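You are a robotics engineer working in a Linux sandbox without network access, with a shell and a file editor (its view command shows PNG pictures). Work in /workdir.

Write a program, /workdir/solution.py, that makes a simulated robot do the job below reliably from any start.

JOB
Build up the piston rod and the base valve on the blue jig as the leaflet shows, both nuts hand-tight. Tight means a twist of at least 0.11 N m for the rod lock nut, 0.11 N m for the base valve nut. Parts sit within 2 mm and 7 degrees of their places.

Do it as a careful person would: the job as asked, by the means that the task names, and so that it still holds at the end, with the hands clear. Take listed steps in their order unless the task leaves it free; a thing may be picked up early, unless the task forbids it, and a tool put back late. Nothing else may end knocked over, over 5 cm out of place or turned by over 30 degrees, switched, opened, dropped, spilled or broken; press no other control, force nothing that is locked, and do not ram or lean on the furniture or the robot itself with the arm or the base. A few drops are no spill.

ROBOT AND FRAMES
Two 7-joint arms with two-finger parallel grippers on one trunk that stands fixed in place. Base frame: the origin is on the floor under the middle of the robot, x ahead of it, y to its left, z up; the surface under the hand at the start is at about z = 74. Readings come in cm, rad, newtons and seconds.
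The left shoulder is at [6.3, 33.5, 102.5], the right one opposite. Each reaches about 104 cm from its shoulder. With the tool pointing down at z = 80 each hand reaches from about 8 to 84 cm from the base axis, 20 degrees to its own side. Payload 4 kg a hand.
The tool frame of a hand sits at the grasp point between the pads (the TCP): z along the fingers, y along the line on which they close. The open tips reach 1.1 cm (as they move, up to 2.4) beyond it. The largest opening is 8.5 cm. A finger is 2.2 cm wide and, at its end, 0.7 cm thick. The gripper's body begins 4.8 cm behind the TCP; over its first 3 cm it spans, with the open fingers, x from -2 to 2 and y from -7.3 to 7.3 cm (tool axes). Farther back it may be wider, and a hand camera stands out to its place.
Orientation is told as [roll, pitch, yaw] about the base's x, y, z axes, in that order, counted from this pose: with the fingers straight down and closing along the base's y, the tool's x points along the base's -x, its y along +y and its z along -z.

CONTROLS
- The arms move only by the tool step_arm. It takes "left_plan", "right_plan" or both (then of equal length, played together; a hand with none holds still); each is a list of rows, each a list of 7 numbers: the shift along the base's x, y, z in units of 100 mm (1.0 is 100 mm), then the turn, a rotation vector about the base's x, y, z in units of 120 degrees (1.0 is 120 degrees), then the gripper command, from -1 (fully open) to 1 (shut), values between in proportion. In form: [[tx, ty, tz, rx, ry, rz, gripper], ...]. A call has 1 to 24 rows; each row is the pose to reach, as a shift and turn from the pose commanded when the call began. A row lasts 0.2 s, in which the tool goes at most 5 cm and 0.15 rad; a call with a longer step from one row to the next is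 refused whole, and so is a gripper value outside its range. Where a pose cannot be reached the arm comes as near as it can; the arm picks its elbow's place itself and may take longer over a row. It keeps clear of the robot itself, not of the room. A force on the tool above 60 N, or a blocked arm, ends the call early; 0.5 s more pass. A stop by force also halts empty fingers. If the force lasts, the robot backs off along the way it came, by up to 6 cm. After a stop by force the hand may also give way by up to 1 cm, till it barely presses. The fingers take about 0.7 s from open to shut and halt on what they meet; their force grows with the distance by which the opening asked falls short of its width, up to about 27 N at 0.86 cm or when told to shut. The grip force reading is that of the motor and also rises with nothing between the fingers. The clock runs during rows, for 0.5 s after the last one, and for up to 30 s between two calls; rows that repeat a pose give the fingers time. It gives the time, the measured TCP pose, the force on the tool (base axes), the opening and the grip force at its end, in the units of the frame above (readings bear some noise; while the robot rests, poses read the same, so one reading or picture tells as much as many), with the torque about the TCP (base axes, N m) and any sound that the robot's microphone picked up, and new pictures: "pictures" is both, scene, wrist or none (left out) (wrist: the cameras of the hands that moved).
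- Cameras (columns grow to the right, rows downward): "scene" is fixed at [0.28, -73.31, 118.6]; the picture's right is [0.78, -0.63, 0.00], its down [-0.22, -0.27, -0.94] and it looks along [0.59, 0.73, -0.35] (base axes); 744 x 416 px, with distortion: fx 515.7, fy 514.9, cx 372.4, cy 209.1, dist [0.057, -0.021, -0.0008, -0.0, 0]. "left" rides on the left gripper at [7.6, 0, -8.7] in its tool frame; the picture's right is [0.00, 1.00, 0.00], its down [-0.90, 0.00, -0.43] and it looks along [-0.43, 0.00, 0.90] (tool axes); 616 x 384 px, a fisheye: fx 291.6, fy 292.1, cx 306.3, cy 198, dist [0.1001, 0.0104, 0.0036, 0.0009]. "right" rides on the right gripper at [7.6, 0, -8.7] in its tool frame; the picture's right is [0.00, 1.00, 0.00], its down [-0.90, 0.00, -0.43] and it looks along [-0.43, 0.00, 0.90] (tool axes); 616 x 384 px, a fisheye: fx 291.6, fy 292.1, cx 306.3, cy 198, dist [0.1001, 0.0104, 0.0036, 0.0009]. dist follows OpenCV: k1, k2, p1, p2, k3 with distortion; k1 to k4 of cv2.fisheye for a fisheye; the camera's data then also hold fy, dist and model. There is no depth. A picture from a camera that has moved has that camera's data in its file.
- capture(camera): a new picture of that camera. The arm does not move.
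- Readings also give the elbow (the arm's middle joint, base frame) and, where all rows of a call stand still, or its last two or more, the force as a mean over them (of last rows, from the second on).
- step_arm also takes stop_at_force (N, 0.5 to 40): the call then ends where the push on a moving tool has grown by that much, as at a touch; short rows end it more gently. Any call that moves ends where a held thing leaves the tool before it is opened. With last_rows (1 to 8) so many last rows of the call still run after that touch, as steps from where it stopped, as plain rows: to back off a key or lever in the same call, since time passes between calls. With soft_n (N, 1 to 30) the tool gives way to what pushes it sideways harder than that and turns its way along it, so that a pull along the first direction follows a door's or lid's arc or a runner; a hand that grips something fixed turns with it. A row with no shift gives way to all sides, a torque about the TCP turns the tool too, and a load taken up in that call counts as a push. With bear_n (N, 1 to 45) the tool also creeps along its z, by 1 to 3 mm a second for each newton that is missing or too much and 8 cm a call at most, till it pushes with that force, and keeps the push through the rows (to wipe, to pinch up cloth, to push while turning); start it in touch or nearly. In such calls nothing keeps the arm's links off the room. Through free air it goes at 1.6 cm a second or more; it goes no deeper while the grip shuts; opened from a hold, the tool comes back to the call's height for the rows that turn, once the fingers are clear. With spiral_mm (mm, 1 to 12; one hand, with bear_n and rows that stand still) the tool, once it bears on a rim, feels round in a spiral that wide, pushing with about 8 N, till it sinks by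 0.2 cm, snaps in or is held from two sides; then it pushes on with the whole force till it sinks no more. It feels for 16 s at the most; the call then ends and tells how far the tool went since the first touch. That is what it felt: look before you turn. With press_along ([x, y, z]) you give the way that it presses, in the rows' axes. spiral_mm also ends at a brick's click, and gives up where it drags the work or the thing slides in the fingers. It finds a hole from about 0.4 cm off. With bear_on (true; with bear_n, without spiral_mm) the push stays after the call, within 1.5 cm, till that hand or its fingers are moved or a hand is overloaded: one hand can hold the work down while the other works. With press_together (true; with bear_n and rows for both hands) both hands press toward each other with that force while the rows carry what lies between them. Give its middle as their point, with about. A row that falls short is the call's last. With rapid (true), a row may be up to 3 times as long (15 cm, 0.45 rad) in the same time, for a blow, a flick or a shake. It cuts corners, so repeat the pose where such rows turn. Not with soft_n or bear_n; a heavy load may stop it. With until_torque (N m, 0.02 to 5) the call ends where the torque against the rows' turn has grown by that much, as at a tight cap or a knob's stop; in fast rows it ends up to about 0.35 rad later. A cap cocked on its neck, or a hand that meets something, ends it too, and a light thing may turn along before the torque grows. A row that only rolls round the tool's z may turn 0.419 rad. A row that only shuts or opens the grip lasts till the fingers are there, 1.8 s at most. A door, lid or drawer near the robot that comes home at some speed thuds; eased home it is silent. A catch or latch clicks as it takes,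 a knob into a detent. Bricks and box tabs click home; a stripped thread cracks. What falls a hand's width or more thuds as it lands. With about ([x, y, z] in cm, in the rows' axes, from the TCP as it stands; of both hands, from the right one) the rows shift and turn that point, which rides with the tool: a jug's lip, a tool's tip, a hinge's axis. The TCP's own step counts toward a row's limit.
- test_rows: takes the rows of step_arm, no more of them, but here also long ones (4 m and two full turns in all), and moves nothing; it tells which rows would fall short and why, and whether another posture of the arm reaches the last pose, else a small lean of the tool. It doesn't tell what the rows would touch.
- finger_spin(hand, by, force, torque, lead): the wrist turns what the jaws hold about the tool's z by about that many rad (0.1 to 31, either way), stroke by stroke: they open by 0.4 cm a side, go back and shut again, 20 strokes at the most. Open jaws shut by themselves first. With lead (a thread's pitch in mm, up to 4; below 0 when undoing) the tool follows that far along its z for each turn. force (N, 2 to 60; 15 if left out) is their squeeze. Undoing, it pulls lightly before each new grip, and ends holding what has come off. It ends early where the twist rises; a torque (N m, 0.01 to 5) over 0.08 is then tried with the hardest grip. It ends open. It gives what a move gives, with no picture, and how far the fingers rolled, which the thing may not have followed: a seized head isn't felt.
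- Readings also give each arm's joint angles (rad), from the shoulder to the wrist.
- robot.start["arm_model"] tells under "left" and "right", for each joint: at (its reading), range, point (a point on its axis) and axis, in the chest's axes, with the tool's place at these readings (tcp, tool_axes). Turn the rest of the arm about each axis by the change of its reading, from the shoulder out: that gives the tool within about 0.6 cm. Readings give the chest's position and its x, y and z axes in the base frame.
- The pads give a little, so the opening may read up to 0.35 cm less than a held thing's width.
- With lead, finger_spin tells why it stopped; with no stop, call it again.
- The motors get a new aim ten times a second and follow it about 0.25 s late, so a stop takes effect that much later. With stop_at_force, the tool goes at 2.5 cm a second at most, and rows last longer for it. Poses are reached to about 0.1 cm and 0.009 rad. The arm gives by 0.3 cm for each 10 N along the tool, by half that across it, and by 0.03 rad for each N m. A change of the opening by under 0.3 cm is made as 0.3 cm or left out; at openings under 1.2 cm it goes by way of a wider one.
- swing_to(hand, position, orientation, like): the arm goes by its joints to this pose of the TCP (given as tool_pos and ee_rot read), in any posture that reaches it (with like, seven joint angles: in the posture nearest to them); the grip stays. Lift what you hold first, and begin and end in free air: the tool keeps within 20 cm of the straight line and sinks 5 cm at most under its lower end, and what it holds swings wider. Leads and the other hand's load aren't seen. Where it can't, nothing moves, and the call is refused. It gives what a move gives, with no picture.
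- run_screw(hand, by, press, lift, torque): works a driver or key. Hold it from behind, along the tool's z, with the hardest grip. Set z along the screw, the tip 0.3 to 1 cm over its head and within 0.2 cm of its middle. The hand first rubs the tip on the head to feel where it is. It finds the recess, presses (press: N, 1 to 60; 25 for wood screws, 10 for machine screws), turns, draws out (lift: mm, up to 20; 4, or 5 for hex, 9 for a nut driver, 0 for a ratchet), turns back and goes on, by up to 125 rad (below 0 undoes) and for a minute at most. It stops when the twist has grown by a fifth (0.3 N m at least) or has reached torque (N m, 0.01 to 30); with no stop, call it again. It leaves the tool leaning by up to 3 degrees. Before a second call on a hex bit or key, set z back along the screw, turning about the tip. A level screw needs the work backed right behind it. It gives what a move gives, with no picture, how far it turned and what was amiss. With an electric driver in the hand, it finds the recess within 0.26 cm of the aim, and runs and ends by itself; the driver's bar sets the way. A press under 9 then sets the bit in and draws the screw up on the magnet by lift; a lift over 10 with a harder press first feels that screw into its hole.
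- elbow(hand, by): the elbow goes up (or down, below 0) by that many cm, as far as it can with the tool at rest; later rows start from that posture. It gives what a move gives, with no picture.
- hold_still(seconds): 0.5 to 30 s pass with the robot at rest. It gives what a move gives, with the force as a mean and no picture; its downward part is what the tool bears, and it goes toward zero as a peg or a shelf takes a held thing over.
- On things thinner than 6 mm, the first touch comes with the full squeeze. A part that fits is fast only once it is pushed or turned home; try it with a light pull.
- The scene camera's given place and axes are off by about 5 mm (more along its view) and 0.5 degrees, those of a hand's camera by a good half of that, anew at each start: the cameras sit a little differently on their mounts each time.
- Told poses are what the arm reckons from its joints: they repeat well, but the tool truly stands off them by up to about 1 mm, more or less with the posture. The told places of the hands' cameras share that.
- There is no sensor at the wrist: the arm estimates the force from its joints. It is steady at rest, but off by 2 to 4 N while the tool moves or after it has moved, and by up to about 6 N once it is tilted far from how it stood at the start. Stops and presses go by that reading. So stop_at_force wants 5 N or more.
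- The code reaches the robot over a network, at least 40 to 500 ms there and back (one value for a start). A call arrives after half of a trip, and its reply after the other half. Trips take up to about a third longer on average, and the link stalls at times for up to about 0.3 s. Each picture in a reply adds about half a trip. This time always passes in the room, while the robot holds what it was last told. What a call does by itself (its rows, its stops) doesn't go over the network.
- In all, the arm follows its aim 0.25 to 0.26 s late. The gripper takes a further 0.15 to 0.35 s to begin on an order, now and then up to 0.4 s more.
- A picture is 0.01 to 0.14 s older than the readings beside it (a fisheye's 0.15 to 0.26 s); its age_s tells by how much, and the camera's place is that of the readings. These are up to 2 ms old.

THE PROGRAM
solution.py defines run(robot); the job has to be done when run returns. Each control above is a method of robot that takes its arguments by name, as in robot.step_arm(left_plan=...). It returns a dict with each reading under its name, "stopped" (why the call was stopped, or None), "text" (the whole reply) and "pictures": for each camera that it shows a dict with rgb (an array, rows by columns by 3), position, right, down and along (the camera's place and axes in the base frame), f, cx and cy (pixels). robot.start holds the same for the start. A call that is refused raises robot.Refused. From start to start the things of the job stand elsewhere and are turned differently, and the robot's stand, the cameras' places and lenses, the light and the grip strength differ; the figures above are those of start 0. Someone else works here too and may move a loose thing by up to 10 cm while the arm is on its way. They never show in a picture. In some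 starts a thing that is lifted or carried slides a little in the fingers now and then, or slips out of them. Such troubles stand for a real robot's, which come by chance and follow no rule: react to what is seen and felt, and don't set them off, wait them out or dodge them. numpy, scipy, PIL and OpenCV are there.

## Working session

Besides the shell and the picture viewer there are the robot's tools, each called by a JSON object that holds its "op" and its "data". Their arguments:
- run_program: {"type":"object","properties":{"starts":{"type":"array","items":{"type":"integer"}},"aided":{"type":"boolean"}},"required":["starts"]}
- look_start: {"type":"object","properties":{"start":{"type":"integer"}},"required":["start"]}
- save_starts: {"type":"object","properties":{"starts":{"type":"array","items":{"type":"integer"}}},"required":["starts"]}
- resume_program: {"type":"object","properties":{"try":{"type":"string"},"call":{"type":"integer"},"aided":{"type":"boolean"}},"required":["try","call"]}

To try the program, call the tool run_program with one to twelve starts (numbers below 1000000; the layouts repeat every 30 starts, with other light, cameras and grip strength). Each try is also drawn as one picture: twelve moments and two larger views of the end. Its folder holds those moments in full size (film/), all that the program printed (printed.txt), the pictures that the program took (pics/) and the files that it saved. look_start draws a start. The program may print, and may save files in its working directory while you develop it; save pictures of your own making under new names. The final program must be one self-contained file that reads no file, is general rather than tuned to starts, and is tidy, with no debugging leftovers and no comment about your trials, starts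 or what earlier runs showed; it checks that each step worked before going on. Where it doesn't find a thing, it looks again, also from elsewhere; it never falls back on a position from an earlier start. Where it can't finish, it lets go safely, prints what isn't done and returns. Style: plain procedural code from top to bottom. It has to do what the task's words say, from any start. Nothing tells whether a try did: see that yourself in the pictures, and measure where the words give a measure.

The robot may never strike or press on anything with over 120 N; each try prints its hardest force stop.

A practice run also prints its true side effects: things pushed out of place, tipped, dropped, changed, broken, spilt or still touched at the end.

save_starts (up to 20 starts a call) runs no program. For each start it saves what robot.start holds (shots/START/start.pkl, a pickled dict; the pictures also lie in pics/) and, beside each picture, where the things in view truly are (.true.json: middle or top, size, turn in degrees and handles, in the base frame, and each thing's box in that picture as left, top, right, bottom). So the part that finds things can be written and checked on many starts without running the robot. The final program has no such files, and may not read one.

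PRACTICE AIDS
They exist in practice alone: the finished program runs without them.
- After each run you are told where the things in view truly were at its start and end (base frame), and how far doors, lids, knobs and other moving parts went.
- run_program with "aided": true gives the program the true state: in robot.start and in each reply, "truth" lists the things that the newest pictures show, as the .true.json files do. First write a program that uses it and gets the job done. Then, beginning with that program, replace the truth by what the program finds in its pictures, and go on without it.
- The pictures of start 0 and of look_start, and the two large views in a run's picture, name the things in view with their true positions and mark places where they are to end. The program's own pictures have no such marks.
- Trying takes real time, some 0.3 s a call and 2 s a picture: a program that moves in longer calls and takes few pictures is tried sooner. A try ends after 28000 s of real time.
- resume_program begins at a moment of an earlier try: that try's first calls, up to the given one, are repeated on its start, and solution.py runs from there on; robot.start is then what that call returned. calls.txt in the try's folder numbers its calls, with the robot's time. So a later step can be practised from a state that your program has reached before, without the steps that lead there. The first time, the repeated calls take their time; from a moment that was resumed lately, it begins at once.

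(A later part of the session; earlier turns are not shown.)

{"op": "run_program", "data": {"starts": [284,285,286,287,288,289,290,291,292,293,294,295], "aided": true}}

```text
start 284: the program ran to its end; ended at 3126 s after 1369 calls; force stops 0; side effects: none; picture: runs/035_start284/film.png
truly, at the start (base frame, cm): foam buffer middle [83.3, 0.7, 75.3], turned -161.0 degrees; striker cap middle [36.8, 15.8, 74.5], turned -127.0 degrees; rod seal middle [51.4, -4.0, 74.4], turned 121.0 degrees; guide bush middle [58.2, 11.3, 75.0], turned 13.0 degrees; rebound bumper middle [71.3, 14.9, 74.5], turned 30.0 degrees; top-out spring middle [56.2, -13.9, 75.3], turned 103.0 degrees; spring collar middle [55.7, 5.3, 74.4], turned -39.0 degrees; stop plate middle [66.6, -39.4, 76.1], turned -91.0 degrees; small valve disc middle [66.9, -28.2, 76.0], turned -91.0 degrees; large valve disc middle [72.5, -28.3, 76.0], turned -91.0 degrees; banded piston middle [51.0, -18.8, 74.7], turned -137.0 degrees; large valve disc middle [72.3, -33.9, 76.0], turned -91.0 degrees; small valve disc middle [66.7, -33.8, 76.0], turned -91.0 degrees; spacer sleeve middle [49.4, -13.3, 74.5], turned -135.0 degrees; valve body middle [52.2, -31.6, 74.5], turned 4.0 degrees; large valve disc middle [72.2, -39.5, 76.0], turned -91.0 degrees
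truly, at the end (base frame, cm): foam buffer middle [65.0, -2.5, 79.5], turned -121.0 degrees; striker cap middle [65.0, -2.5, 81.3], turned -159.0 degrees; rod seal middle [65.0, -2.5, 82.2], turned -127.0 degrees; guide bush middle [65.0, -2.4, 83.7], turned 19.0 degrees; rebound bumper middle [65.0, -2.5, 85.2], turned 43.0 degrees; top-out spring middle [65.0, -2.6, 86.9], turned 135.0 degrees; spring collar middle [65.0, -2.5, 88.6], turned -65.0 degrees; stop plate middle [65.0, -2.5, 89.9], turned -78.0 degrees; large valve disc middle [72.5, -28.3, 76.0], turned -91.0 degrees; banded piston middle [65.0, -2.5, 91.4], turned 150.0 degrees; large valve disc middle [65.0, -2.5, 92.3], turned -156.0 degrees; small valve disc middle [65.0, -2.5, 92.6], turned -96.0 degrees; spacer sleeve middle [65.1, -2.5, 93.2], turned 24.0 degrees; valve body middle [52.2, -31.6, 74.5], turned 4.0 degrees; large valve disc middle [65.0, -2.5, 90.6], turned -165.0 degrees; cone spring middle [44.3, -28.6, 74.6], turned -25.0 degrees
Not fitted: valve bolt, valve body, large disc, cone spring, base valve nut

start 285: the program ran to its end; ended at 1766 s after 688 calls; force stops 0; side effects: none; picture: runs/035_start285/film.png
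truly, at the start (base frame, cm): foam buffer middle [51.3, 12.7, 75.3], turned -31.0 degrees; striker cap middle [77.9, 15.1, 74.5], turned 0.0 degrees; rod seal middle [61.1, 16.4, 74.4], turned -126.0 degrees; guide bush middle [77.0, -18.1, 75.0], turned 178.0 degrees; rebound bumper middle [44.6, -11.4, 74.5], turned -38.0 degrees; top-out spring middle [56.9, -11.8, 75.3], turned -83.0 degrees; spring collar middle [83.1, 25.3, 74.4], turned 103.0 degrees; stop plate middle [68.2, -38.9, 76.1], turned -108.0 degrees; small valve disc middle [71.6, -28.2, 76.0], turned -108.0 degrees; large valve disc middle [76.9, -29.9, 76.0], turned -108.0 degrees; banded piston middle [64.9, 2.1, 74.7], turned -87.0 degrees; large valve disc middle [75.2, -35.2, 76.0], turned -108.0 degrees; small valve disc middle [69.9, -33.5, 76.0], turned -108.0 degrees; spacer sleeve middle [59.6, -36.3, 74.5], turned -27.0 degrees; valve body middle [52.4, -21.0, 74.5], turned -90.0 degrees; large valve disc middle [73.5, -40.5, 76.0], turned -108.0 degrees
truly, at the end (base frame, cm): foam buffer middle [65.0, -7.5, 79.5], turned -30.0 degrees; striker cap middle [65.0, -7.5, 81.3], turned 30.0 degrees; rod seal middle [65.0, -7.5, 82.2], turned -3.0 degrees; guide bush middle [29.4, -5.4, 75.0], turned -64.0 degrees; rebound bumper middle [44.6, -11.4, 74.5], turned -38.0 degrees; top-out spring middle [56.9, -11.8, 75.3], turned -83.0 degrees; spring collar middle [83.1, 25.3, 74.4], turned 103.0 degrees; stop plate middle [68.2, -38.9, 76.1], turned -108.0 degrees; small valve disc middle [71.6, -28.2, 76.0], turned -108.0 degrees; large valve disc middle [76.9, -29.9, 76.0], turned -108.0 degrees; banded piston middle [70.8, 3.2, 74.7], turned -81.0 degrees; large valve disc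 middle [75.2, -35.2, 76.0], turned -108.0 degrees; small valve disc middle [69.9, -33.5, 76.0], turned -108.0 degrees; spacer sleeve middle [59.6, -36.3, 74.5], turned -27.0 degrees; valve body middle [52.4, -21.0, 74.5], turned -90.0 degrees; large valve disc middle [73.5, -40.5, 76.0], turned -108.0 degrees
Not fitted: guide bush, rebound bumper, top-out spring, spring collar, stop plate, small disc, large disc, banded piston, large disc, small disc, spacer sleeve, rod lock nut, valve bolt, valve body, large disc, cone spring, base valve nut

start 286: the program ran to its end; ended at 2129 s after 900 calls; force stops 0; side effects: none; picture: runs/035_start286/film.png
truly, at the start (base frame, cm): foam buffer middle [73.5, 4.1, 75.3], turned 135.0 degrees; striker cap middle [77.8, 26.6, 74.5], turned 165.0 degrees; rod seal middle [52.2, -12.5, 74.4], turned -22.0 degrees; guide bush middle [61.6, 14.2, 75.0], turned -121.0 degrees; rebound bumper middle [77.5, -16.5, 74.5], turned 45.0 degrees; top-out spring middle [43.6, 3.2, 75.3], turned -5.0 degrees; spring collar middle [45.8, -11.5, 74.4], turned 4.0 degrees; stop plate middle [67.3, -41.9, 76.1], turned -90.0 degrees; small valve disc middle [67.3, -30.8, 76.0], turned -90.0 degrees; large valve disc middle [72.9, -30.7, 76.0], turned -90.0 degrees; banded piston middle [72.8, -10.1, 74.7], turned 88.0 degrees; large valve disc middle [72.9, -36.3, 76.0], turned -90.0 degrees; small valve disc middle [67.3, -36.4, 76.0], turned -90.0 degrees; spacer sleeve middle [78.9, -22.8, 74.5], turned 158.0 degrees; valve body middle [44.3, -41.7, 74.5], turned 115.0 degrees; large valve disc middle [72.9, -41.9, 76.0], turned -90.0 degrees
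truly, at the end (base frame, cm): foam buffer middle [65.0, -7.5, 79.5], turned 117.0 degrees; striker cap middle [65.0, -7.5, 81.3], turned 137.0 degrees; rod seal middle [65.0, -7.4, 82.2], turned 3.0 degrees; guide bush middle [65.0, -7.5, 83.7], turned -144.0 degrees; rebound bumper middle [65.0, -7.5, 85.2], turned 49.0 degrees; top-out spring middle [65.0, -7.4, 86.9], turned 5.0 degrees; spring collar middle [65.1, -7.5, 88.6], turned 24.0 degrees; small valve disc middle [67.3, -30.8, 76.0], turned -90.0 degrees; large valve disc middle [72.9, -30.7, 76.0], turned -90.0 degrees; banded piston middle [72.8, -10.1, 74.7], turned 88.0 degrees; large valve disc middle [72.9, -36.3, 76.0], turned -90.0 degrees; small valve disc middle [67.3, -36.4, 76.0], turned -90.0 degrees; spacer sleeve middle [78.9, -22.8, 74.5], turned 158.0 degrees; valve body middle [44.3, -41.7, 74.5], turned 115.0 degrees; large valve disc middle [72.9, -41.9, 76.0], turned -90.0 degrees; cone spring middle [55.2, -20.6, 74.6], turned -137.0 degrees
Not fitted: stop plate, small disc, large disc, banded piston, large disc, small disc, spacer sleeve, rod lock nut, valve bolt, valve body, large disc, cone spring, base valve nut

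start 287: the program ran to its end; ended at 3374 s after 1426 calls; force stops 0; side effects: none; picture: runs/035_start287/film.png
truly, at the start (base frame, cm): foam buffer middle [58.1, 20.1, 75.3], turned 65.0 degrees; striker cap middle [55.2, 33.6, 74.5], turned -74.0 degrees; rod seal middle [48.3, 23.0, 74.4], turned -119.0 degrees; guide bush middle [67.8, 16.1, 75.0], turned 12.0 degrees; rebound bumper middle [42.6, 21.2, 74.5], turned -61.0 degrees; top-out spring middle [74.9, 5.9, 75.3], turned 171.0 degrees; spring collar middle [69.0, 31.9, 74.4], turned 71.0 degrees; stop plate middle [67.0, -24.0, 76.1], turned -62.0 degrees; small valve disc middle [61.8, -14.1, 76.0], turned -62.0 degrees; large valve disc middle [66.7, -11.5, 76.0], turned -62.0 degrees; banded piston middle [46.4, 15.5, 74.7], turned 34.0 degrees; large valve disc middle [69.3, -16.4, 76.0], turned -62.0 degrees; small valve disc middle [64.4, -19.0, 76.0], turned -62.0 degrees; spacer sleeve middle [46.2, -24.1, 74.5], turned -33.0 degrees; valve body middle [42.1, -2.1, 74.5], turned -125.0 degrees; large valve disc middle [72.0, -21.4, 76.0], turned -62.0 degrees
truly, at the end (base frame, cm): foam buffer middle [60.0, 7.5, 79.5], turned 71.0 degrees; striker cap middle [60.0, 7.5, 81.3], turned -87.0 degrees; rod seal middle [60.0, 7.5, 82.2], turned -128.0 degrees; guide bush middle [60.0, 7.5, 83.7], turned 14.0 degrees; rebound bumper middle [60.0, 7.5, 85.2], turned -69.0 degrees; top-out spring middle [60.0, 7.6, 86.9], turned 149.0 degrees; spring collar middle [60.0, 7.5, 88.6], turned 42.0 degrees; stop plate middle [60.0, 7.5, 89.9], turned -67.0 degrees; banded piston middle [60.0, 7.6, 91.4], turned 24.0 degrees; large valve disc middle [60.0,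 7.5, 92.3], turned -36.0 degrees; small valve disc middle [60.0, 7.5, 92.6], turned -55.0 degrees; spacer sleeve middle [60.0, 7.5, 93.2], turned 167.0 degrees; valve body middle [60.0, -2.5, 78.9], turned -95.0 degrees; large valve disc middle [60.0, -2.5, 79.6], turned -50.0 degrees; cone spring middle [65.7, 0.1, 74.6], turned -180.0 degrees; valve bolt middle [60.0, -2.5, 79.7], turned 90.0 degrees
Not fitted: cone spring, base valve nut

start 288: the program ran to its end; ended at 3023 s after 1380 calls; force stops 0; side effects: none; picture: runs/035_start288/film.png
truly, at the start (base frame, cm): foam buffer middle [70.5, 33.4, 75.3], turned -50.0 degrees; striker cap middle [81.4, 9.4, 74.5], turned 88.0 degrees; rod seal middle [61.2, 31.1, 74.4], turned -42.0 degrees; guide bush middle [49.3, 24.6, 75.0], turned 3.0 degrees; rebound bumper middle [60.6, -16.3, 74.5], turned -82.0 degrees; top-out spring middle [93.6, 20.3, 75.3], turned -146.0 degrees; spring collar middle [73.1, 43.5, 74.4], turned -71.0 degrees; stop plate middle [70.7, -30.2, 76.1], turned -93.0 degrees; small valve disc middle [71.2, -19.0, 76.0], turned -93.0 degrees; large valve disc middle [76.8, -19.2, 76.0], turned -93.0 degrees; banded piston middle [72.9, -38.0, 74.7], turned -134.0 degrees; large valve disc middle [76.6, -24.8, 76.0], turned -93.0 degrees; small valve disc middle [71.0, -24.6, 76.0], turned -93.0 degrees; spacer sleeve middle [77.0, -3.7, 74.5], turned -97.0 degrees; valve body middle [79.6, -42.3, 74.5], turned -129.0 degrees; large valve disc middle [76.3, -30.4, 76.0], turned -93.0 degrees
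truly, at the end (base frame, cm): foam buffer middle [65.0, 2.5, 79.5], turned -74.0 degrees; striker cap middle [65.0, 2.5, 81.3], turned -44.0 degrees; rod seal middle [65.0, 2.5, 82.2], turned 170.0 degrees; guide bush middle [65.0, 2.5, 83.7], turned -17.0 degrees; rebound bumper middle [65.0, 2.5, 85.2], turned -103.0 degrees; top-out spring middle [64.9, 2.5, 86.9], turned -166.0 degrees; spring collar middle [65.0, 2.5, 88.6], turned -110.0 degrees; stop plate middle [65.0, 2.5, 89.9], turned -61.0 degrees; large valve disc middle [65.0, -7.5, 79.6], turned -61.0 degrees; banded piston middle [65.0, 2.5, 91.4], turned -105.0 degrees; large valve disc middle [65.0, 2.5, 92.3], turned -92.0 degrees; small valve disc middle [64.9, 2.5, 92.5], turned 45.0 degrees; spacer sleeve middle [65.0, 2.4, 93.2], turned 27.0 degrees; valve body middle [65.0, -7.5, 78.9], turned -134.0 degrees; large valve disc middle [65.0, 2.4, 90.5], turned -75.0 degrees; cone spring middle [65.0, -7.5, 80.3], turned 89.0 degrees
All parts are fitted and both nuts are tight.

start 289: the program ran to its end; ended at 2871 s after 1350 calls; force stops 0; side effects: none; picture: runs/035_start289/film.png
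truly, at the start (base frame, cm): foam buffer middle [52.9, 37.2, 75.3], turned -44.0 degrees; striker cap middle [69.3, 32.6, 74.5], turned 176.0 degrees; rod seal middle [57.0, 23.5, 74.4], turned 65.0 degrees; guide bush middle [41.9, 23.0, 75.0], turned -39.0 degrees; rebound bumper middle [50.2, -10.1, 74.5], turned 97.0 degrees; top-out spring middle [41.5, 3.6, 75.3], turned -104.0 degrees; spring collar middle [44.1, 8.4, 74.4], turned 128.0 degrees; stop plate middle [67.5, -27.6, 76.1], turned -91.0 degrees; small valve disc middle [67.7, -16.4, 76.0], turned -91.0 degrees; large valve disc middle [73.3, -16.5, 76.0], turned -91.0 degrees; banded piston middle [51.7, 8.4, 74.7], turned -30.0 degrees; large valve disc middle [73.2, -22.1, 76.0], turned -91.0 degrees; small valve disc middle [67.6, -22.0, 76.0], turned -91.0 degrees; spacer sleeve middle [61.8, -10.7, 74.5], turned -175.0 degrees; valve body middle [32.8, -1.4, 74.5], turned 98.0 degrees; large valve disc middle [73.1, -27.7, 76.0], turned -91.0 degrees
truly, at the end (base frame, cm): foam buffer middle [60.0, 7.5, 79.5], turned -64.0 degrees; striker cap middle [60.0, 7.5, 81.3], turned 146.0 degrees; rod seal middle [60.0, 7.5, 82.2], turned -33.0 degrees; guide bush middle [60.0, 7.5, 83.7], turned -63.0 degrees; rebound bumper middle [60.0, 7.6, 85.2], turned 145.0 degrees; top-out spring middle [59.9, 7.6, 86.9], turned -146.0 degrees; spring collar middle [60.0, 7.5, 88.6], turned 110.0 degrees; stop plate middle [60.0, 7.5, 89.9], turned -60.0 degrees; small valve disc middle [60.0, 7.5, 92.5], turned -94.0 degrees; large valve disc middle [60.0, 7.5, 92.3], turned -87.0 degrees; banded piston middle [60.0, 7.5, 91.4], turned -1.0 degrees; large valve disc middle [60.0, -2.5, 79.6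], turned -66.0 degrees; spacer sleeve middle [59.9, 7.5, 93.2], turned -158.0 degrees; valve body middle [60.0, -2.5, 78.9], turned 33.0 degrees; large valve disc middle [59.9, 7.5, 90.6], turned -67.0 degrees; cone spring middle [60.0, -2.5, 80.3], turned 129.0 degrees
All parts are fitted and both nuts are tight.

start 290: the program ran to its end; ended at 2485 s after 1058 calls; force stops 0; side effects: none; picture: runs/035_start290/film.png
truly, at the start (base frame, cm): foam buffer middle [41.3, 31.3, 75.3], turned -26.0 degrees; striker cap middle [48.7, 1.3, 74.5], turned -83.0 degrees; rod seal middle [71.5, 21.0, 74.4], turned -12.0 degrees; guide bush middle [59.0, 27.6, 75.0], turned -84.0 degrees; rebound bumper middle [79.1, 27.5, 74.5], turned -113.0 degrees; top-out spring middle [73.7, -6.7, 75.3], turned -51.0 degrees; spring collar middle [60.0, 16.5, 74.4], turned -92.0 degrees; stop plate middle [66.4, -30.1, 76.1], turned -83.0 degrees; small valve disc middle [65.0, -18.9, 76.0], turned -83.0 degrees; large valve disc middle [70.6, -18.3, 76.0], turned -83.0 degrees; banded piston middle [48.6, -6.0, 74.7], turned 100.0 degrees; large valve disc middle [71.2, -23.8, 76.0], turned -83.0 degrees; small valve disc middle [65.7, -24.5, 76.0], turned -83.0 degrees; spacer sleeve middle [49.5, 10.7, 74.5], turned -137.0 degrees; valve body middle [53.4, -25.4, 74.5], turned -138.0 degrees; large valve disc middle [71.9, -29.4, 76.0], turned -83.0 degrees
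truly, at the end (base frame, cm): foam buffer middle [60.0, 7.5, 79.5], turned -42.0 degrees; striker cap middle [60.0, 7.5, 81.3], turned -99.0 degrees; rod seal middle [60.0, 7.5, 82.2], turned 156.0 degrees; guide bush middle [60.0, 7.5, 83.7], turned -174.0 degrees; rebound bumper middle [60.0, 7.6, 85.2], turned -154.0 degrees; top-out spring middle [60.0, 7.6, 86.9], turned -1.0 degrees; spring collar middle [60.0, 7.5, 88.6], turned -37.0 degrees; stop plate middle [60.0, 7.6, 89.9], turned -60.0 degrees; small valve disc middle [65.0, -19.0, 76.0], turned -83.0 degrees; large valve disc middle [70.6, -18.3, 76.0], turned -83.0 degrees; banded piston middle [48.6, -6.0, 74.7], turned 100.0 degrees; large valve disc middle [71.2, -23.8, 76.0], turned -83.0 degrees; small valve disc middle [65.7, -24.5, 76.0], turned -83.0 degrees; spacer sleeve middle [49.4, 10.7, 74.5], turned -137.0 degrees; valve body middle [53.4, -25.4, 74.5], turned -138.0 degrees; large valve disc middle [71.9, -29.4, 76.0], turned -83.0 degrees
Not fitted: stop plate, small disc, large disc, banded piston, large disc, small disc, spacer sleeve, rod lock nut, valve bolt, valve body, large disc, cone spring, base valve nut

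start 291: the program ran to its end; ended at 1462 s after 558 calls; force stops 0; side effects: none; picture: runs/035_start291/film.png
truly, at the start (base frame, cm): foam buffer middle [64.0, 10.0, 75.3], turned -91.0 degrees; striker cap middle [51.7, 27.8, 74.5], turned 25.0 degrees; rod seal middle [48.9, 9.7, 74.4], turned -99.0 degrees; guide bush middle [68.6, -13.4, 75.0], turned 0.0 degrees; rebound bumper middle [74.5, -2.5, 74.5], turned 60.0 degrees; top-out spring middle [79.0, 14.2, 75.3], turned -8.0 degrees; spring collar middle [53.1, 1.1, 74.4], turned 136.0 degrees; stop plate middle [66.7, -42.1, 76.1], turned -90.0 degrees; small valve disc middle [66.7, -30.9, 76.0], turned -90.0 degrees; large valve disc middle [72.3, -30.9, 76.0], turned -90.0 degrees; banded piston middle [46.3, -14.5, 74.7], turned -11.0 degrees; large valve disc middle [72.3, -36.5, 76.0], turned -90.0 degrees; small valve disc middle [66.7, -36.5, 76.0], turned -90.0 degrees; spacer sleeve middle [55.7, -35.8, 74.5], turned -24.0 degrees; valve body middle [50.9, -5.2, 74.5], turned -153.0 degrees; large valve disc middle [72.3, -42.1, 76.0], turned -90.0 degrees
truly, at the end (base frame, cm): foam buffer middle [60.0, -7.5, 79.5], turned -105.0 degrees; striker cap middle [60.0, -7.5, 81.3], turned -15.0 degrees; rod seal middle [42.1, -3.9, 75.2], turned -97.0 degrees; guide bush middle [68.6, -13.4, 75.0], turned 0.0 degrees; rebound bumper middle [74.5, -2.5, 74.5], turned 60.0 degrees; top-out spring middle [79.0, 14.2, 75.3], turned -8.0 degrees; spring collar middle [53.1, 1.1, 74.4], turned 136.0 degrees; stop plate middle [66.7, -42.1, 76.1], turned -90.0 degrees; small valve disc middle [66.7, -30.9, 76.0], turned -90.0 degrees; large valve disc middle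 [72.3, -30.9, 76.0], turned -90.0 degrees; banded piston middle [46.3, -14.5, 74.7], turned -11.0 degrees; large valve disc middle [72.3, -36.5, 76.0], turned -90.0 degrees; small valve disc middle [66.7, -36.5, 76.0], turned -90.0 degrees; spacer sleeve middle [55.7, -35.8, 74.5], turned -24.0 degrees; valve body middle [41.1, -6.0, 74.5], turned -163.0 degrees; large valve disc middle [72.3, -42.1, 76.0], turned -90.0 degrees
Not fitted: rod seal, guide bush, rebound bumper, top-out spring, spring collar, stop plate, small disc, large disc, banded piston, large disc, small disc, spacer sleeve, rod lock nut, valve bolt, valve body, large disc, cone spring, base valve nut

start 292: the program ran to its end; ended at 2367 s after 1231 calls; force stops 0; side effects: none; picture: runs/035_start292/film.png
truly, at the start (base frame, cm): foam buffer middle [56.2, -0.3, 75.3], turned 28.0 degrees; striker cap middle [91.9, 28.7, 74.5], turned -83.0 degrees; rod seal middle [49.6, 3.3, 74.4], turned 107.0 degrees; guide bush middle [69.6, 37.5, 75.0], turned 149.0 degrees; rebound bumper middle [44.1, 28.6, 74.5], turned 57.0 degrees; top-out spring middle [83.7, 18.4, 75.3], turned 9.0 degrees; spring collar middle [79.5, 9.7, 74.4], turned 75.0 degrees; stop plate middle [71.1, -30.2, 76.1], turned -59.0 degrees; small valve disc middle [65.4, -20.6, 76.0], turned -59.0 degrees; large valve disc middle [70.2, -17.7, 76.0], turned -59.0 degrees; banded piston middle [50.0, -6.8, 74.7], turned 35.0 degrees; large valve disc middle [73.1, -22.6, 76.0], turned -59.0 degrees; small valve disc middle [68.3, -25.4, 76.0], turned -59.0 degrees; spacer sleeve middle [52.2, -20.5, 74.5], turned 63.0 degrees; valve body middle [73.9, -38.7, 74.5], turned 71.0 degrees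; large valve disc middle [75.9, -27.4, 76.0], turned -59.0 degrees
truly, at the end (base frame, cm): foam buffer middle [65.1, 2.5, 79.5], turned 30.0 degrees; striker cap middle [65.0, 2.5, 81.3], turned -77.0 degrees; rod seal middle [65.0, 2.5, 82.2], turned 85.0 degrees; guide bush middle [64.9, 2.5, 83.7], turned 120.0 degrees; rebound bumper middle [65.0, 2.5, 85.2], turned 26.0 degrees; top-out spring middle [65.1, 2.5, 86.9], turned -13.0 degrees; spring collar middle [65.0, 2.5, 88.6], turned 65.0 degrees; banded piston middle [65.0, 2.5, 91.4], turned 65.0 degrees; large valve disc middle [65.0, -7.5, 79.6], turned 53.0 degrees; valve body middle [65.0, -7.5, 78.9], turned 88.0 degrees; cone spring middle [64.9, -7.6, 80.3], turned -9.0 degrees; valve bolt middle [65.0, -7.5, 79.7], turned 146.0 degrees; base valve nut middle [65.0, -7.5, 81.4], turned 106.0 degrees
All parts are fitted and both nuts are tight.

start 293: the program ran to its end; ended at 1091 s after 481 calls; force stops 0; side effects: none; picture: runs/035_start293/film.png
truly, at the start (base frame, cm): foam buffer middle [51.8, 10.3, 75.3], turned 149.0 degrees; striker cap middle [78.5, 25.3, 74.5], turned 70.0 degrees; rod seal middle [54.4, 42.1, 74.4], turned 117.0 degrees; guide bush middle [52.8, 28.5, 75.0], turned -175.0 degrees; rebound bumper middle [72.6, -2.9, 74.5], turned -121.0 degrees; top-out spring middle [67.7, -1.0, 75.3], turned 90.0 degrees; spring collar middle [71.0, 12.3, 74.4], turned -18.0 degrees; stop plate middle [66.2, -33.4, 76.1], turned -92.0 degrees; small valve disc middle [66.7, -22.2, 76.0], turned -92.0 degrees; large valve disc middle [72.2, -22.4, 76.0], turned -92.0 degrees; banded piston middle [75.6, 3.6, 74.7], turned 79.0 degrees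; large valve disc middle [72.0, -28.0, 76.0], turned -92.0 degrees; small valve disc middle [66.4, -27.8, 76.0], turned -92.0 degrees; spacer sleeve middle [44.9, -9.1, 74.5], turned -137.0 degrees; valve body middle [62.5, -41.9, 74.5], turned 178.0 degrees; large valve disc middle [71.8, -33.6, 76.0], turned -92.0 degrees
truly, at the end (base frame, cm): foam buffer middle [60.0, 2.6, 79.5], turned 179.0 degrees; striker cap middle [60.0, 2.5, 81.3], turned 75.0 degrees; rod seal middle [60.0, 2.5, 82.2], turned 116.0 degrees; guide bush middle [60.0, 2.5, 83.7], turned 128.0 degrees; rebound bumper middle [60.0, 2.6, 85.2], turned -105.0 degrees; top-out spring middle [88.0, 1.4, 75.1], turned 118.0 degrees; spring collar middle [71.0, 12.3, 74.4], turned -18.0 degrees; stop plate middle [66.2, -33.4, 76.1], turned -92.0 degrees; small valve disc middle [66.7, -22.2, 76.0], turned -92.0 degrees; large valve disc middle [72.2, -22.4, 76.0], turned -92.0 degrees; banded piston middle [75.6, 3.6, 74.7], turned 79.0 degrees; large valve disc middle [72.0, -28.0, 76.0], turned -92.0 degrees; small valve disc middle [66.4, -27.8, 76.0], turned -92.0 degrees; spacer sleeve middle [44.9, -9.1, 74.5], turned -137.0 degrees; valve body middle [62.5, -41.9, 74.5], turned 178.0 degrees; large valve disc middle [71.8, -33.6, 76.0], turned -92.0 degrees
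Not fitted: top-out spring, spring collar, stop plate, small disc, large disc, banded piston, large disc, small disc, spacer sleeve, rod lock nut, valve bolt, valve body, large disc, cone spring, base valve nut

start 294: the program ran to its end; ended at 2613 s after 1346 calls; force stops 0; side effects: none; picture: runs/035_start294/film.png
truly, at the start (base frame, cm): foam buffer middle [50.0, 14.3, 75.3], turned -174.0 degrees; striker cap middle [86.9, 42.4, 74.5], turned -10.0 degrees; rod seal middle [85.8, 20.0, 74.4], turned 13.0 degrees; guide bush middle [65.7, 26.5, 75.0], turned -26.0 degrees; rebound bumper middle [70.5, 36.0, 74.5], turned 137.0 degrees; top-out spring middle [78.2, 28.8, 75.3], turned 83.0 degrees; spring collar middle [56.0, 39.6, 74.4], turned 94.0 degrees; stop plate middle [68.3, -21.7, 76.1], turned -95.0 degrees; small valve disc middle [69.3, -10.6, 76.0], turned -95.0 degrees; large valve disc middle [74.9, -11.1, 76.0], turned -95.0 degrees; banded piston middle [77.9, 4.8, 74.7], turned 110.0 degrees; large valve disc middle [74.4, -16.6, 76.0], turned -95.0 degrees; small valve disc middle [68.8, -16.1, 76.0], turned -95.0 degrees; spacer sleeve middle [58.9, -32.6, 74.5], turned 84.0 degrees; valve body middle [54.1, 2.2, 74.5], turned -35.0 degrees; large valve disc middle [73.9, -22.2, 76.0], turned -95.0 degrees
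truly, at the end (base frame, cm): foam buffer middle [65.0, 12.5, 79.5], turned -88.0 degrees; striker cap middle [65.0, 12.5, 81.3], turned 70.0 degrees; rod seal middle [65.0, 12.5, 82.2], turned 30.0 degrees; guide bush middle [65.0, 12.5, 83.7], turned -33.0 degrees; rebound bumper middle [65.0, 12.5, 85.2], turned 107.0 degrees; top-out spring middle [65.0, 12.5, 86.9], turned 60.0 degrees; spring collar middle [65.0, 12.5, 88.6], turned 113.0 degrees; stop plate middle [65.0, 12.5, 89.9], turned -63.0 degrees; small valve disc middle [64.9, 12.5, 90.3], turned -93.0 degrees; large valve disc middle [65.0, 2.5, 79.6], turned -122.0 degrees; banded piston middle [65.0, 12.5, 91.4], turned 59.0 degrees; large valve disc middle [65.0, 12.5, 90.6], turned -64.0 degrees; spacer sleeve middle [65.0, 12.6, 93.2], turned 86.0 degrees; valve body middle [65.0, 2.5, 78.9], turned -52.0 degrees; large valve disc middle [65.0, 12.6, 92.3], turned -66.0 degrees; cone spring middle [65.0, 2.5, 80.3], turned -1.0 degrees
All parts are fitted and both nuts are tight.

start 295: the program ran to its end; ended at 2683 s after 1353 calls; force stops 0; side effects: none; picture: runs/035_start295/film.png
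truly, at the start (base frame, cm): foam buffer middle [59.4, 31.5, 75.3], turned 109.0 degrees; striker cap middle [72.1, 26.7, 74.5], turned -105.0 degrees; rod seal middle [37.0, 12.7, 74.4], turned 60.0 degrees; guide bush middle [50.8, 35.8, 75.0], turned 146.0 degrees; rebound bumper middle [43.0, 16.8, 74.5], turned -93.0 degrees; top-out spring middle [63.0, 39.9, 75.3], turned -94.0 degrees; spring collar middle [73.3, 41.2, 74.4], turned 32.0 degrees; stop plate middle [61.6, -33.4, 76.1], turned -91.0 degrees; small valve disc middle [61.7, -22.2, 76.0], turned -91.0 degrees; large valve disc middle [67.3, -22.3, 76.0], turned -91.0 degrees; banded piston middle [56.8, -12.1, 74.7], turned 25.0 degrees; large valve disc middle [67.2, -27.9, 76.0], turned -91.0 degrees; small valve disc middle [61.6, -27.8, 76.0], turned -91.0 degrees; spacer sleeve middle [50.5, 6.2, 74.5], turned -15.0 degrees; valve body middle [49.5, -12.1, 74.5], turned 91.0 degrees; large valve disc middle [67.2, -33.5, 76.0], turned -91.0 degrees
truly, at the end (base frame, cm): foam buffer middle [60.0, 7.6, 79.5], turned 108.0 degrees; striker cap middle [59.9, 7.5, 81.3], turned -117.0 degrees; rod seal middle [60.0, 7.5, 82.2], turned 58.0 degrees; guide bush middle [60.0, 7.5, 83.7], turned 109.0 degrees; rebound bumper middle [60.0, 7.5, 85.2], turned -132.0 degrees; top-out spring middle [59.9, 7.5, 86.9], turned -109.0 degrees; spring collar middle [60.0, 7.5, 88.6], turned -10.0 degrees; stop plate middle [60.0, 7.5, 89.9], turned -66.0 degrees; large valve disc middle [60.0, 7.6, 92.3], turned -35.0 degrees; banded piston middle [60.0, 7.6, 91.4], turned 24.0 degrees; small valve disc middle [59.9, 7.5, 92.6], turned -53.0 degrees; spacer sleeve middle [60.0, 7.6, 93.2], turned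 -15.0 degrees; valve body middle [60.0, -2.5, 78.9], turned 127.0 degrees; large valve disc middle [60.0, -2.5, 79.6], turned 15.0 degrees; cone spring middle [59.9, -2.5, 80.3], turned 173.0 degrees; valve bolt middle [60.0, -2.5, 79.7], turned -155.0 degrees
All parts are fitted and both nuts are tight.
```

```bash
cd /workdir/dev; cat > an2.py <<'E'
import sys,re,glob,numpy as np
# per-step story of all steps that had a drop or a failure
for d in sorted(glob.glob(f'/workdir/runs/{sys.argv[1]}_*')):
    L=open(d+'/trace.txt').read().split('\n'); steps=[]
    for l in L:
        m=re.search(r'>fit \(\((.*?),',l)
        if m: steps.append([m[1],l.split()[0],[]])
        if not steps: continue
        o=steps[-1][2]
        if ' DROP ' in l: m=re.search(r'(carry|over) \[(.*)\]',l); p=[float(x) for x in m[2].split()]; o.append(f'DROP{m[1][0]}{p[2]-76:.0f}')
        elif 'left the tool' in l: o.append('SLIP')
        elif '>survey' in l: o.append('S')
        elif 'fit_outline' in l:
            r=l.split('->')[-1]; n=[float(x) for x in re.findall(r'-?\d+\.?\d*',r)]; o.append('I-' if not n else f'I({n[0]:.0f},{n[1]:.0f},{n[3]:.0f})')
        elif re.match(r' *\d+ +\S+  +choose_turn',l) and not l.rstrip().split('->')[0].rstrip().endswith(('12)','24)')): o.append('T!' if l.endswith('None') else 'T')
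        elif 'grasp  -> False' in l: o.append('g!')
        elif '>set_down' in l: o.append('d')
        elif 'thread_on  -> False' in l or 'screw_on  -> False' in l: o.append('on!')
        elif 'REFUSED' in l: o.append('R')
        elif 'move!' in l: o.append('m!')
        elif 'way_between' in l and l.endswith('None'): o.append('high')
        elif ' fit  -> False' in l: o.append('FAIL')
    print(d[-3:],' | '.join(f"{n.split()[-1] if 'disc' not in n else n[:5]}@{c} "+' '.join(o) for n,c,o in steps if o and o!=['d']))
E
python an2.py 035
```

```text
284 seal@114 DROPc21 S I(55,6,7) on! d | bush@225 DROPc16 S m! I(58,0,5) | collar@362 I(55,8,180) | plate@399 DROPc10 S g! I- S I(53,-13,0) | small@525 DROPc7 S | small@650 I(62,-26,5) SLIP S I(63,-18,178) g! I(63,-19,1) g! I(63,-19,177) DROPc7 S I(55,-10,4) | nut@865 DROPo22 m! | bolt@1026 DROPc7 S I- S S I- S S S I(62,-11,99) T g! I(62,-13,99) T g! I(62,-13,100) T g! I(62,-13,100) T g! I(62,-13,99) T g! S FAIL
285 buffer@48 DROPc24 S I(57,-4,6) | cap@138 DROPc21 S I(52,-7,176) T d I(48,-0,5) | seal@242 DROPc18 S I(50,10,180) T d I(50,10,0) | bush@353 DROPc21 S I(72,-16,180) T d I(52,5,179) T d I(53,-0,180) T d I(47,-4,180) T d I(43,-2,180) T d I(38,-2,179) T d I(35,-3,180) T d I(34,-9,180) T d I(36,-4,180) T d I(34,-9,180) T d I(38,-6,180) T d I(29,-4,176) T d FAIL
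286 cap@79 I(83,30,3) | seal@121 DROPc21 S I(57,-7,0) T d I(34,0,89) T d I(34,-0,0) T d I(33,1,180) | bush@278 DROPc7 S I(62,12,2) | bumper@357 DROPc15 S I(72,-17,5) | plate@487 DROPo22 S I- S g! I- S g! I- S g! I- S S S I- S I- S S FAIL
287 buffer@52 DROPc7 S I(54,18,5) | plate@309 SLIP S g! I- S I(52,-1,179) | sleeve@535 DROPc7 S I(43,-11,0) | nut@611 DROPc22 S I(40,12,11) | bolt@820 DROPc8 S I- S I(58,-5,98) T g! I(59,-6,99) T d I(48,-20,99) T d I(50,-20,1) | spring@1069 T! S I(66,-0,3) T! S I- S I- S I(66,-0,4) T! S I- S I- S I- S I- S S FAIL
288 cap@82 DROPc22 S I(62,11,176) T d I(61,21,6) | seal@189 DROPc24 S I(55,-4,0) T d I(50,-4,88) T d I(50,-4,0) T d I(48,-4,0) m! | small@464 DROPo22 S I(69,10,8) | large@586 DROPo22 S | small@636 g! I(69,9,7) | sleeve@676 DROPc23 S I(50,-2,0) | nut@753 DROPc23 S I(46,12,11) SLIP S I(55,3,10) | spring@1098 g! I(50,-30,1) DROPc7 S I(53,-22,0)
289 seal@115 DROPc23 S m! I(35,9,180) T d I(32,11,0) | piston@369 g! I(50,2,153) T d I(46,-0,180) | nut@506 DROPc6 S I(53,20,9) | bolt@717 DROPc7 S I(60,-5,2) I(60,-5,3) I(60,-5,3) I(60,-5,2) I(60,-5,3) I(60,-5,3) I(60,-5,1) I(60,-5,2) I(60,-5,2) I(60,-5,3) I(60,-5,4) I(60,-5,3) I(60,-5,3) d | spring@1095 g! I(67,8,2) d high
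290 seal@104 DROPc23 S I(51,12,10) T d I(47,9,0) | bush@219 DROPc7 S I(54,23,2) SLIP S I(54,23,2) SLIP g! I(53,23,3) | bumper@370 DROPo22 S I(48,2,6) SLIP S I(51,5,84) T d I(38,4,7) | spring@531 DROPo22 S I- | plate@617 DROPo22 S g! I- S g! I- S I- S I- S g! I- S S I- S S I- S S FAIL
291 buffer@52 DROPc7 S I(60,4,4) | cap@140 DROPc7 S I(53,8,6) | seal@225 DROPc7 S I(52,-4,154) T d m! I(42,-4,23) T d m! I(42,-4,15) T m! g! m! I(42,-4,26) T d m! I(42,-4,155) T d m! I(42,-4,29) T d m! I(42,-4,157) T d m! I(42,-4,25) T d m! I(42,-4,22) T d I(42,-4,159) T d I(42,-4,163) T d m! I(42,-4,20) T d FAIL
292 cap@85 DROPc7 S I(81,23,5) | plate@301 DROPc21 S m! g! I- S I(51,-13,0) | sleeve@528 DROPc10 S I(57,-5,90) T d SLIP I(39,3,90) T d I(38,0,0) | nut@652 DROPc7 S I(59,15,7) | large@921 SLIP S I(70,-18,125) T d I(54,-24,178) | spring@1015 I(41,-14,0) | nut@1060 I(54,-0,2)
293 cap@86 DROPc7 S I(52,13,6) | seal@164 R | spring@242 DROPc15 S S S I(79,-40,57) T! S S I- S S FAIL
294 buffer@52 DROPc24 S I(50,6,180) T d I(46,12,107) T d I(46,12,5) | cap@190 DROPc23 S I(45,27,178) T d high R R I(49,26,4) | bumper@352 g! I(76,41,0) | large@490 DROPc23 S | piston@553 DROPc7 S I(76,2,2) | nut@683 DROPc7 S I(62,20,89) T d I(62,28,91) T d I(62,28,6) | bolt@943 DROPc7 S I(61,-19,99) T d I(54,-20,0) | large@1085 I(57,7,179) | nut@1160 d DROPo9
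295 cap@82 DROPo22 S | bush@158 SLIP S I(52,35,8) DROPc7 S I(51,31,4) | bumper@291 DROPc7 S I(46,9,4) | spring@369 DROPo22 S I- | large@494 DROPc7 S | nut@637 DROPc23 S I(56,15,90) T m! g! I(56,15,95) T g! I(57,15,94) T g! I(57,15,81) T d SLIP S I- S I(49,18,95) T d I(50,20,9) on! d SLIP g! I(46,12,7) | large@1133 I(61,-20,180)
```

```bash
cd /workdir/dev; cat > tr.sh <<'E'
#!/bin/bash
# tr.sh RUN_START from to [width]
awk -v a=$2 -v b=$3 '$1>=a && $1<=b' /workdir/runs/$1/trace.txt | grep -v "way_between\|elbow\|strangers\|choose (\|sight\|part_centre\|survey\|take_stock\|inspect  ->\|choose_place\|,12) ->\|,24) ->\|take  ->\|set_down  ->" | sed 's/post \[[^]]*\]//; s/(view[,view]*)//; s/  */ /g; s/<turn [^>]*>[^>]*>,//' | cut -c1-${4:-200}
E
chmod +x tr.sh; ./tr.sh 035_start284 1026 1400 230 | grep -v "^[0-9 .]*holds" | sed -n '9,50p'
```

```text
1043 2365.4 >grasp (<valve bolt [64.92 7.76] right t38 -20/30 >,[ 64.32 7.98 82.11 -19.98 38. ],[ 64.32 7.98 77.61 -19.98 38. ])
1049 2378.8 grasp -> True
1049 2378.8 >put_on (<valve bolt [64.92 7.76] right t38 -20/30 >,(valve bolt,nest,3.55))
1052 2384.4 DROP valve bolt carry [56.22 -3.99 83.24 22.49 46.29]
1083 2453.5 stock cone spring[ 44.21 -28.61] base valve nut[ 51.32 -45.23] valve body[ 52.2 -31.63] valve bolt[59.22 -2.41]None large disc[ 72.49 -28.55] board ([ 69.5 -33.75],88) leaflet (81.50,-45.90,-2.55)
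1083 2453.5 put_on -> False
1083 2453.5 >inspect (<valve bolt [59.22 -2.41] foot 74.0 lean None to 0>)
1093 2479.3 fit_outline (,valve bolt,[59.22 -2.41],(([ 44.21 -28.61],1.12,75.20),([ 51.32 -45.23],1.05,74.85),([ 52.2 -31.63],1.90,75.10),([ 72.49 -28.55],1.45,76.10),([65.12 -2.44],3.00,78.20),([65.12 -2.44],2.00,94.50),([ 65.08 
1093 2479.3 truth 
1121 2538.9 stock cone spring[ 44.21 -28.61] base valve nut[ 51.32 -45.23] valve body[ 52.2 -31.63] valve bolt[103.14 -68.45]None large disc[ 72.49 -28.55] board ([ 69.5 -33.75],88) leaflet (81.50,-45.90,-2.55)
1121 2538.9 >inspect (<valve bolt [103.14 -68.45] foot 74.0 lean None to 0>)
1149 2599.2 stock cone spring[ 44.21 -28.61] base valve nut[ 51.32 -45.23] valve body[ 52.2 -31.63] valve bolt[58.58 -2.74]None large disc[ 72.49 -28.55] board ([ 69.5 -33.75],88) leaflet (81.50,-45.90,-2.55)
1149 2599.2 >inspect (<valve bolt [58.58 -2.74] foot 74.0 lean None to 0>)
1159 2623.4 fit_outline (,valve bolt,[58.58 -2.74],(([ 44.21 -28.61],1.12,75.20),([ 51.32 -45.23],1.05,74.85),([ 52.2 -31.63],1.90,75.10),([ 72.49 -28.55],1.45,76.10),([65.12 -2.44],3.00,78.20),([65.12 -2.44],2.00,94.50),([ 65.08 
1159 2623.4 truth 
1187 2681.6 stock cone spring[ 44.21 -28.61] base valve nut[ 51.32 -45.23] valve body[ 52.2 -31.63] large disc[ 72.49 -28.55] board ([ 69.5 -34.05],88) leaflet (81.50,-45.90,-2.55)
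1215 2740.4 stock cone spring[ 44.21 -28.61] base valve nut[ 51.32 -45.23] valve body[ 52.2 -31.63] valve bolt[102.35 -5.1 ]None large disc[ 72.49 -28.55] board ([ 69.5 -33.75],88) leaflet (81.50,-45.90,-2.55)
1215 2740.4 >inspect (<valve bolt [102.35 -5.1 ] foot 74.0 lean None to 0>)
1243 2800.6 stock cone spring[ 44.21 -28.61] base valve nut[ 51.32 -45.23] valve body[ 52.2 -31.63] valve bolt[ 62.34 -12.49]None large disc[ 72.49 -28.55] board ([ 69.5 -33.75],88) leaflet (81.50,-45.90,-2.55)
1243 2800.6 >inspect (<valve bolt [ 62.34 -12.49] foot 75.2 lean None to 0>)
1253 2826.6 fit_outline (,valve bolt,[ 62.34 -12.49],(([ 44.21 -28.61],1.12,75.20),([ 51.32 -45.23],1.05,74.85),([ 52.2 -31.63],1.90,75.10),([ 72.49 -28.55],1.45,76.10),([65.12 -2.44],3.00,78.20),([65.12 -2.44],2.00,94.50),([ 65.0
1253 2826.6 truth 
1253 2826.6 choose_turn (<valve bolt [ 61.61 -10.96] foot 75.2 lean 99.43 to -89>) -> <turn valve bolt right grip [ 61.21 -12.65 77.94 0.82 12. ] -> t12 w4.1 pt [0. 0. 2.06] rest 0.83>
1254 2834.2 >grasp ([ 61.21 -12.65 82.94 0.82 12. ],[ 61.21 -12.65 77.94 0.82 12. ])
1261 2850.3 grasp -> False
1261 2850.3 >inspect (<valve bolt [ 61.61 -10.96] foot 75.2 lean None to -89>)
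1272 2873.8 fit_outline (,valve bolt,[ 61.61 -10.96],(([ 44.21 -28.61],1.12,75.20),([ 51.32 -45.23],1.05,74.85),([ 52.2 -31.63],1.90,75.10),([ 72.49 -28.55],1.45,76.10),([65.12 -2.44],3.00,78.20),([65.12 -2.44],2.00,94.50),([ 65.0
1272 2873.8 truth 
1272 2873.8 choose_turn (<valve bolt [ 61.65 -13.31] foot 75.2 lean 99.20 to 90>) -> <turn valve bolt right grip [ 61.22 -11.64 77.93 0.3 12. ] -> t12 w4.1 pt [0. 0. 2.06] rest 0.82>
1273 2882.3 >grasp ([ 61.22 -11.64 82.93 0.3 12. ],[ 61.22 -11.64 77.93 0.3 12. ])
1280 2897.3 grasp -> False
1280 2897.3 >inspect (<valve bolt [ 61.65 -13.31] foot 75.2 lean None to 90>)
1291 2921.9 fit_outline (,valve bolt,[ 61.65 -13.31],(([ 44.21 -28.61],1.12,75.20),([ 51.32 -45.23],1.05,74.85),([ 52.2 -31.63],1.90,75.10),([ 72.49 -28.55],1.45,76.10),([65.12 -2.44],3.00,78.20),([65.12 -2.44],2.00,94.50),([ 65.0
1291 2921.9 truth 
1291 2921.9 choose_turn (<valve bolt [ 61.53 -13.32] foot 75.2 lean 99.78 to 88>) -> <turn valve bolt left grip [ 60.89 -11.62 77.87 -2.22 20. ] -> t20 w4.1 pt [0. 0. 2.06] rest 0.84>
1293 2935.9 >grasp ([ 60.89 -11.62 82.87 -2.22 20. ],[ 60.89 -11.62 77.87 -2.22 20. ])
1300 2950.9 grasp -> False
1300 2950.9 >inspect (<valve bolt [ 61.53 -13.32] foot 75.2 lean None to 88>)
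1312 2980.8 fit_outline (,valve bolt,[ 61.53 -13.32],(([ 44.21 -28.61],1.12,75.20),([ 51.32 -45.23],1.05,74.85),([ 52.2 -31.63],1.90,75.10),([ 72.49 -28.55],1.45,76.10),([65.12 -2.44],3.00,78.20),([65.12 -2.44],2.00,94.50),([ 65.0
1312 2980.8 truth 
1312 2980.8 choose_turn (<valve bolt [ 61.56 -13.35] foot 75.2 lean 99.59 to 89>) -> <turn valve bolt right grip [ 61.73 -11.68 77.99 -0.83 -4. ] -> t-4 w4.1 pt [0. 0. 2.06] rest 0.84>
1313 2988.2 >grasp ([ 61.73 -11.68 82.99 -0.83 -4. ],[ 61.73 -11.68 77.99 -0.83 -4. ])
```

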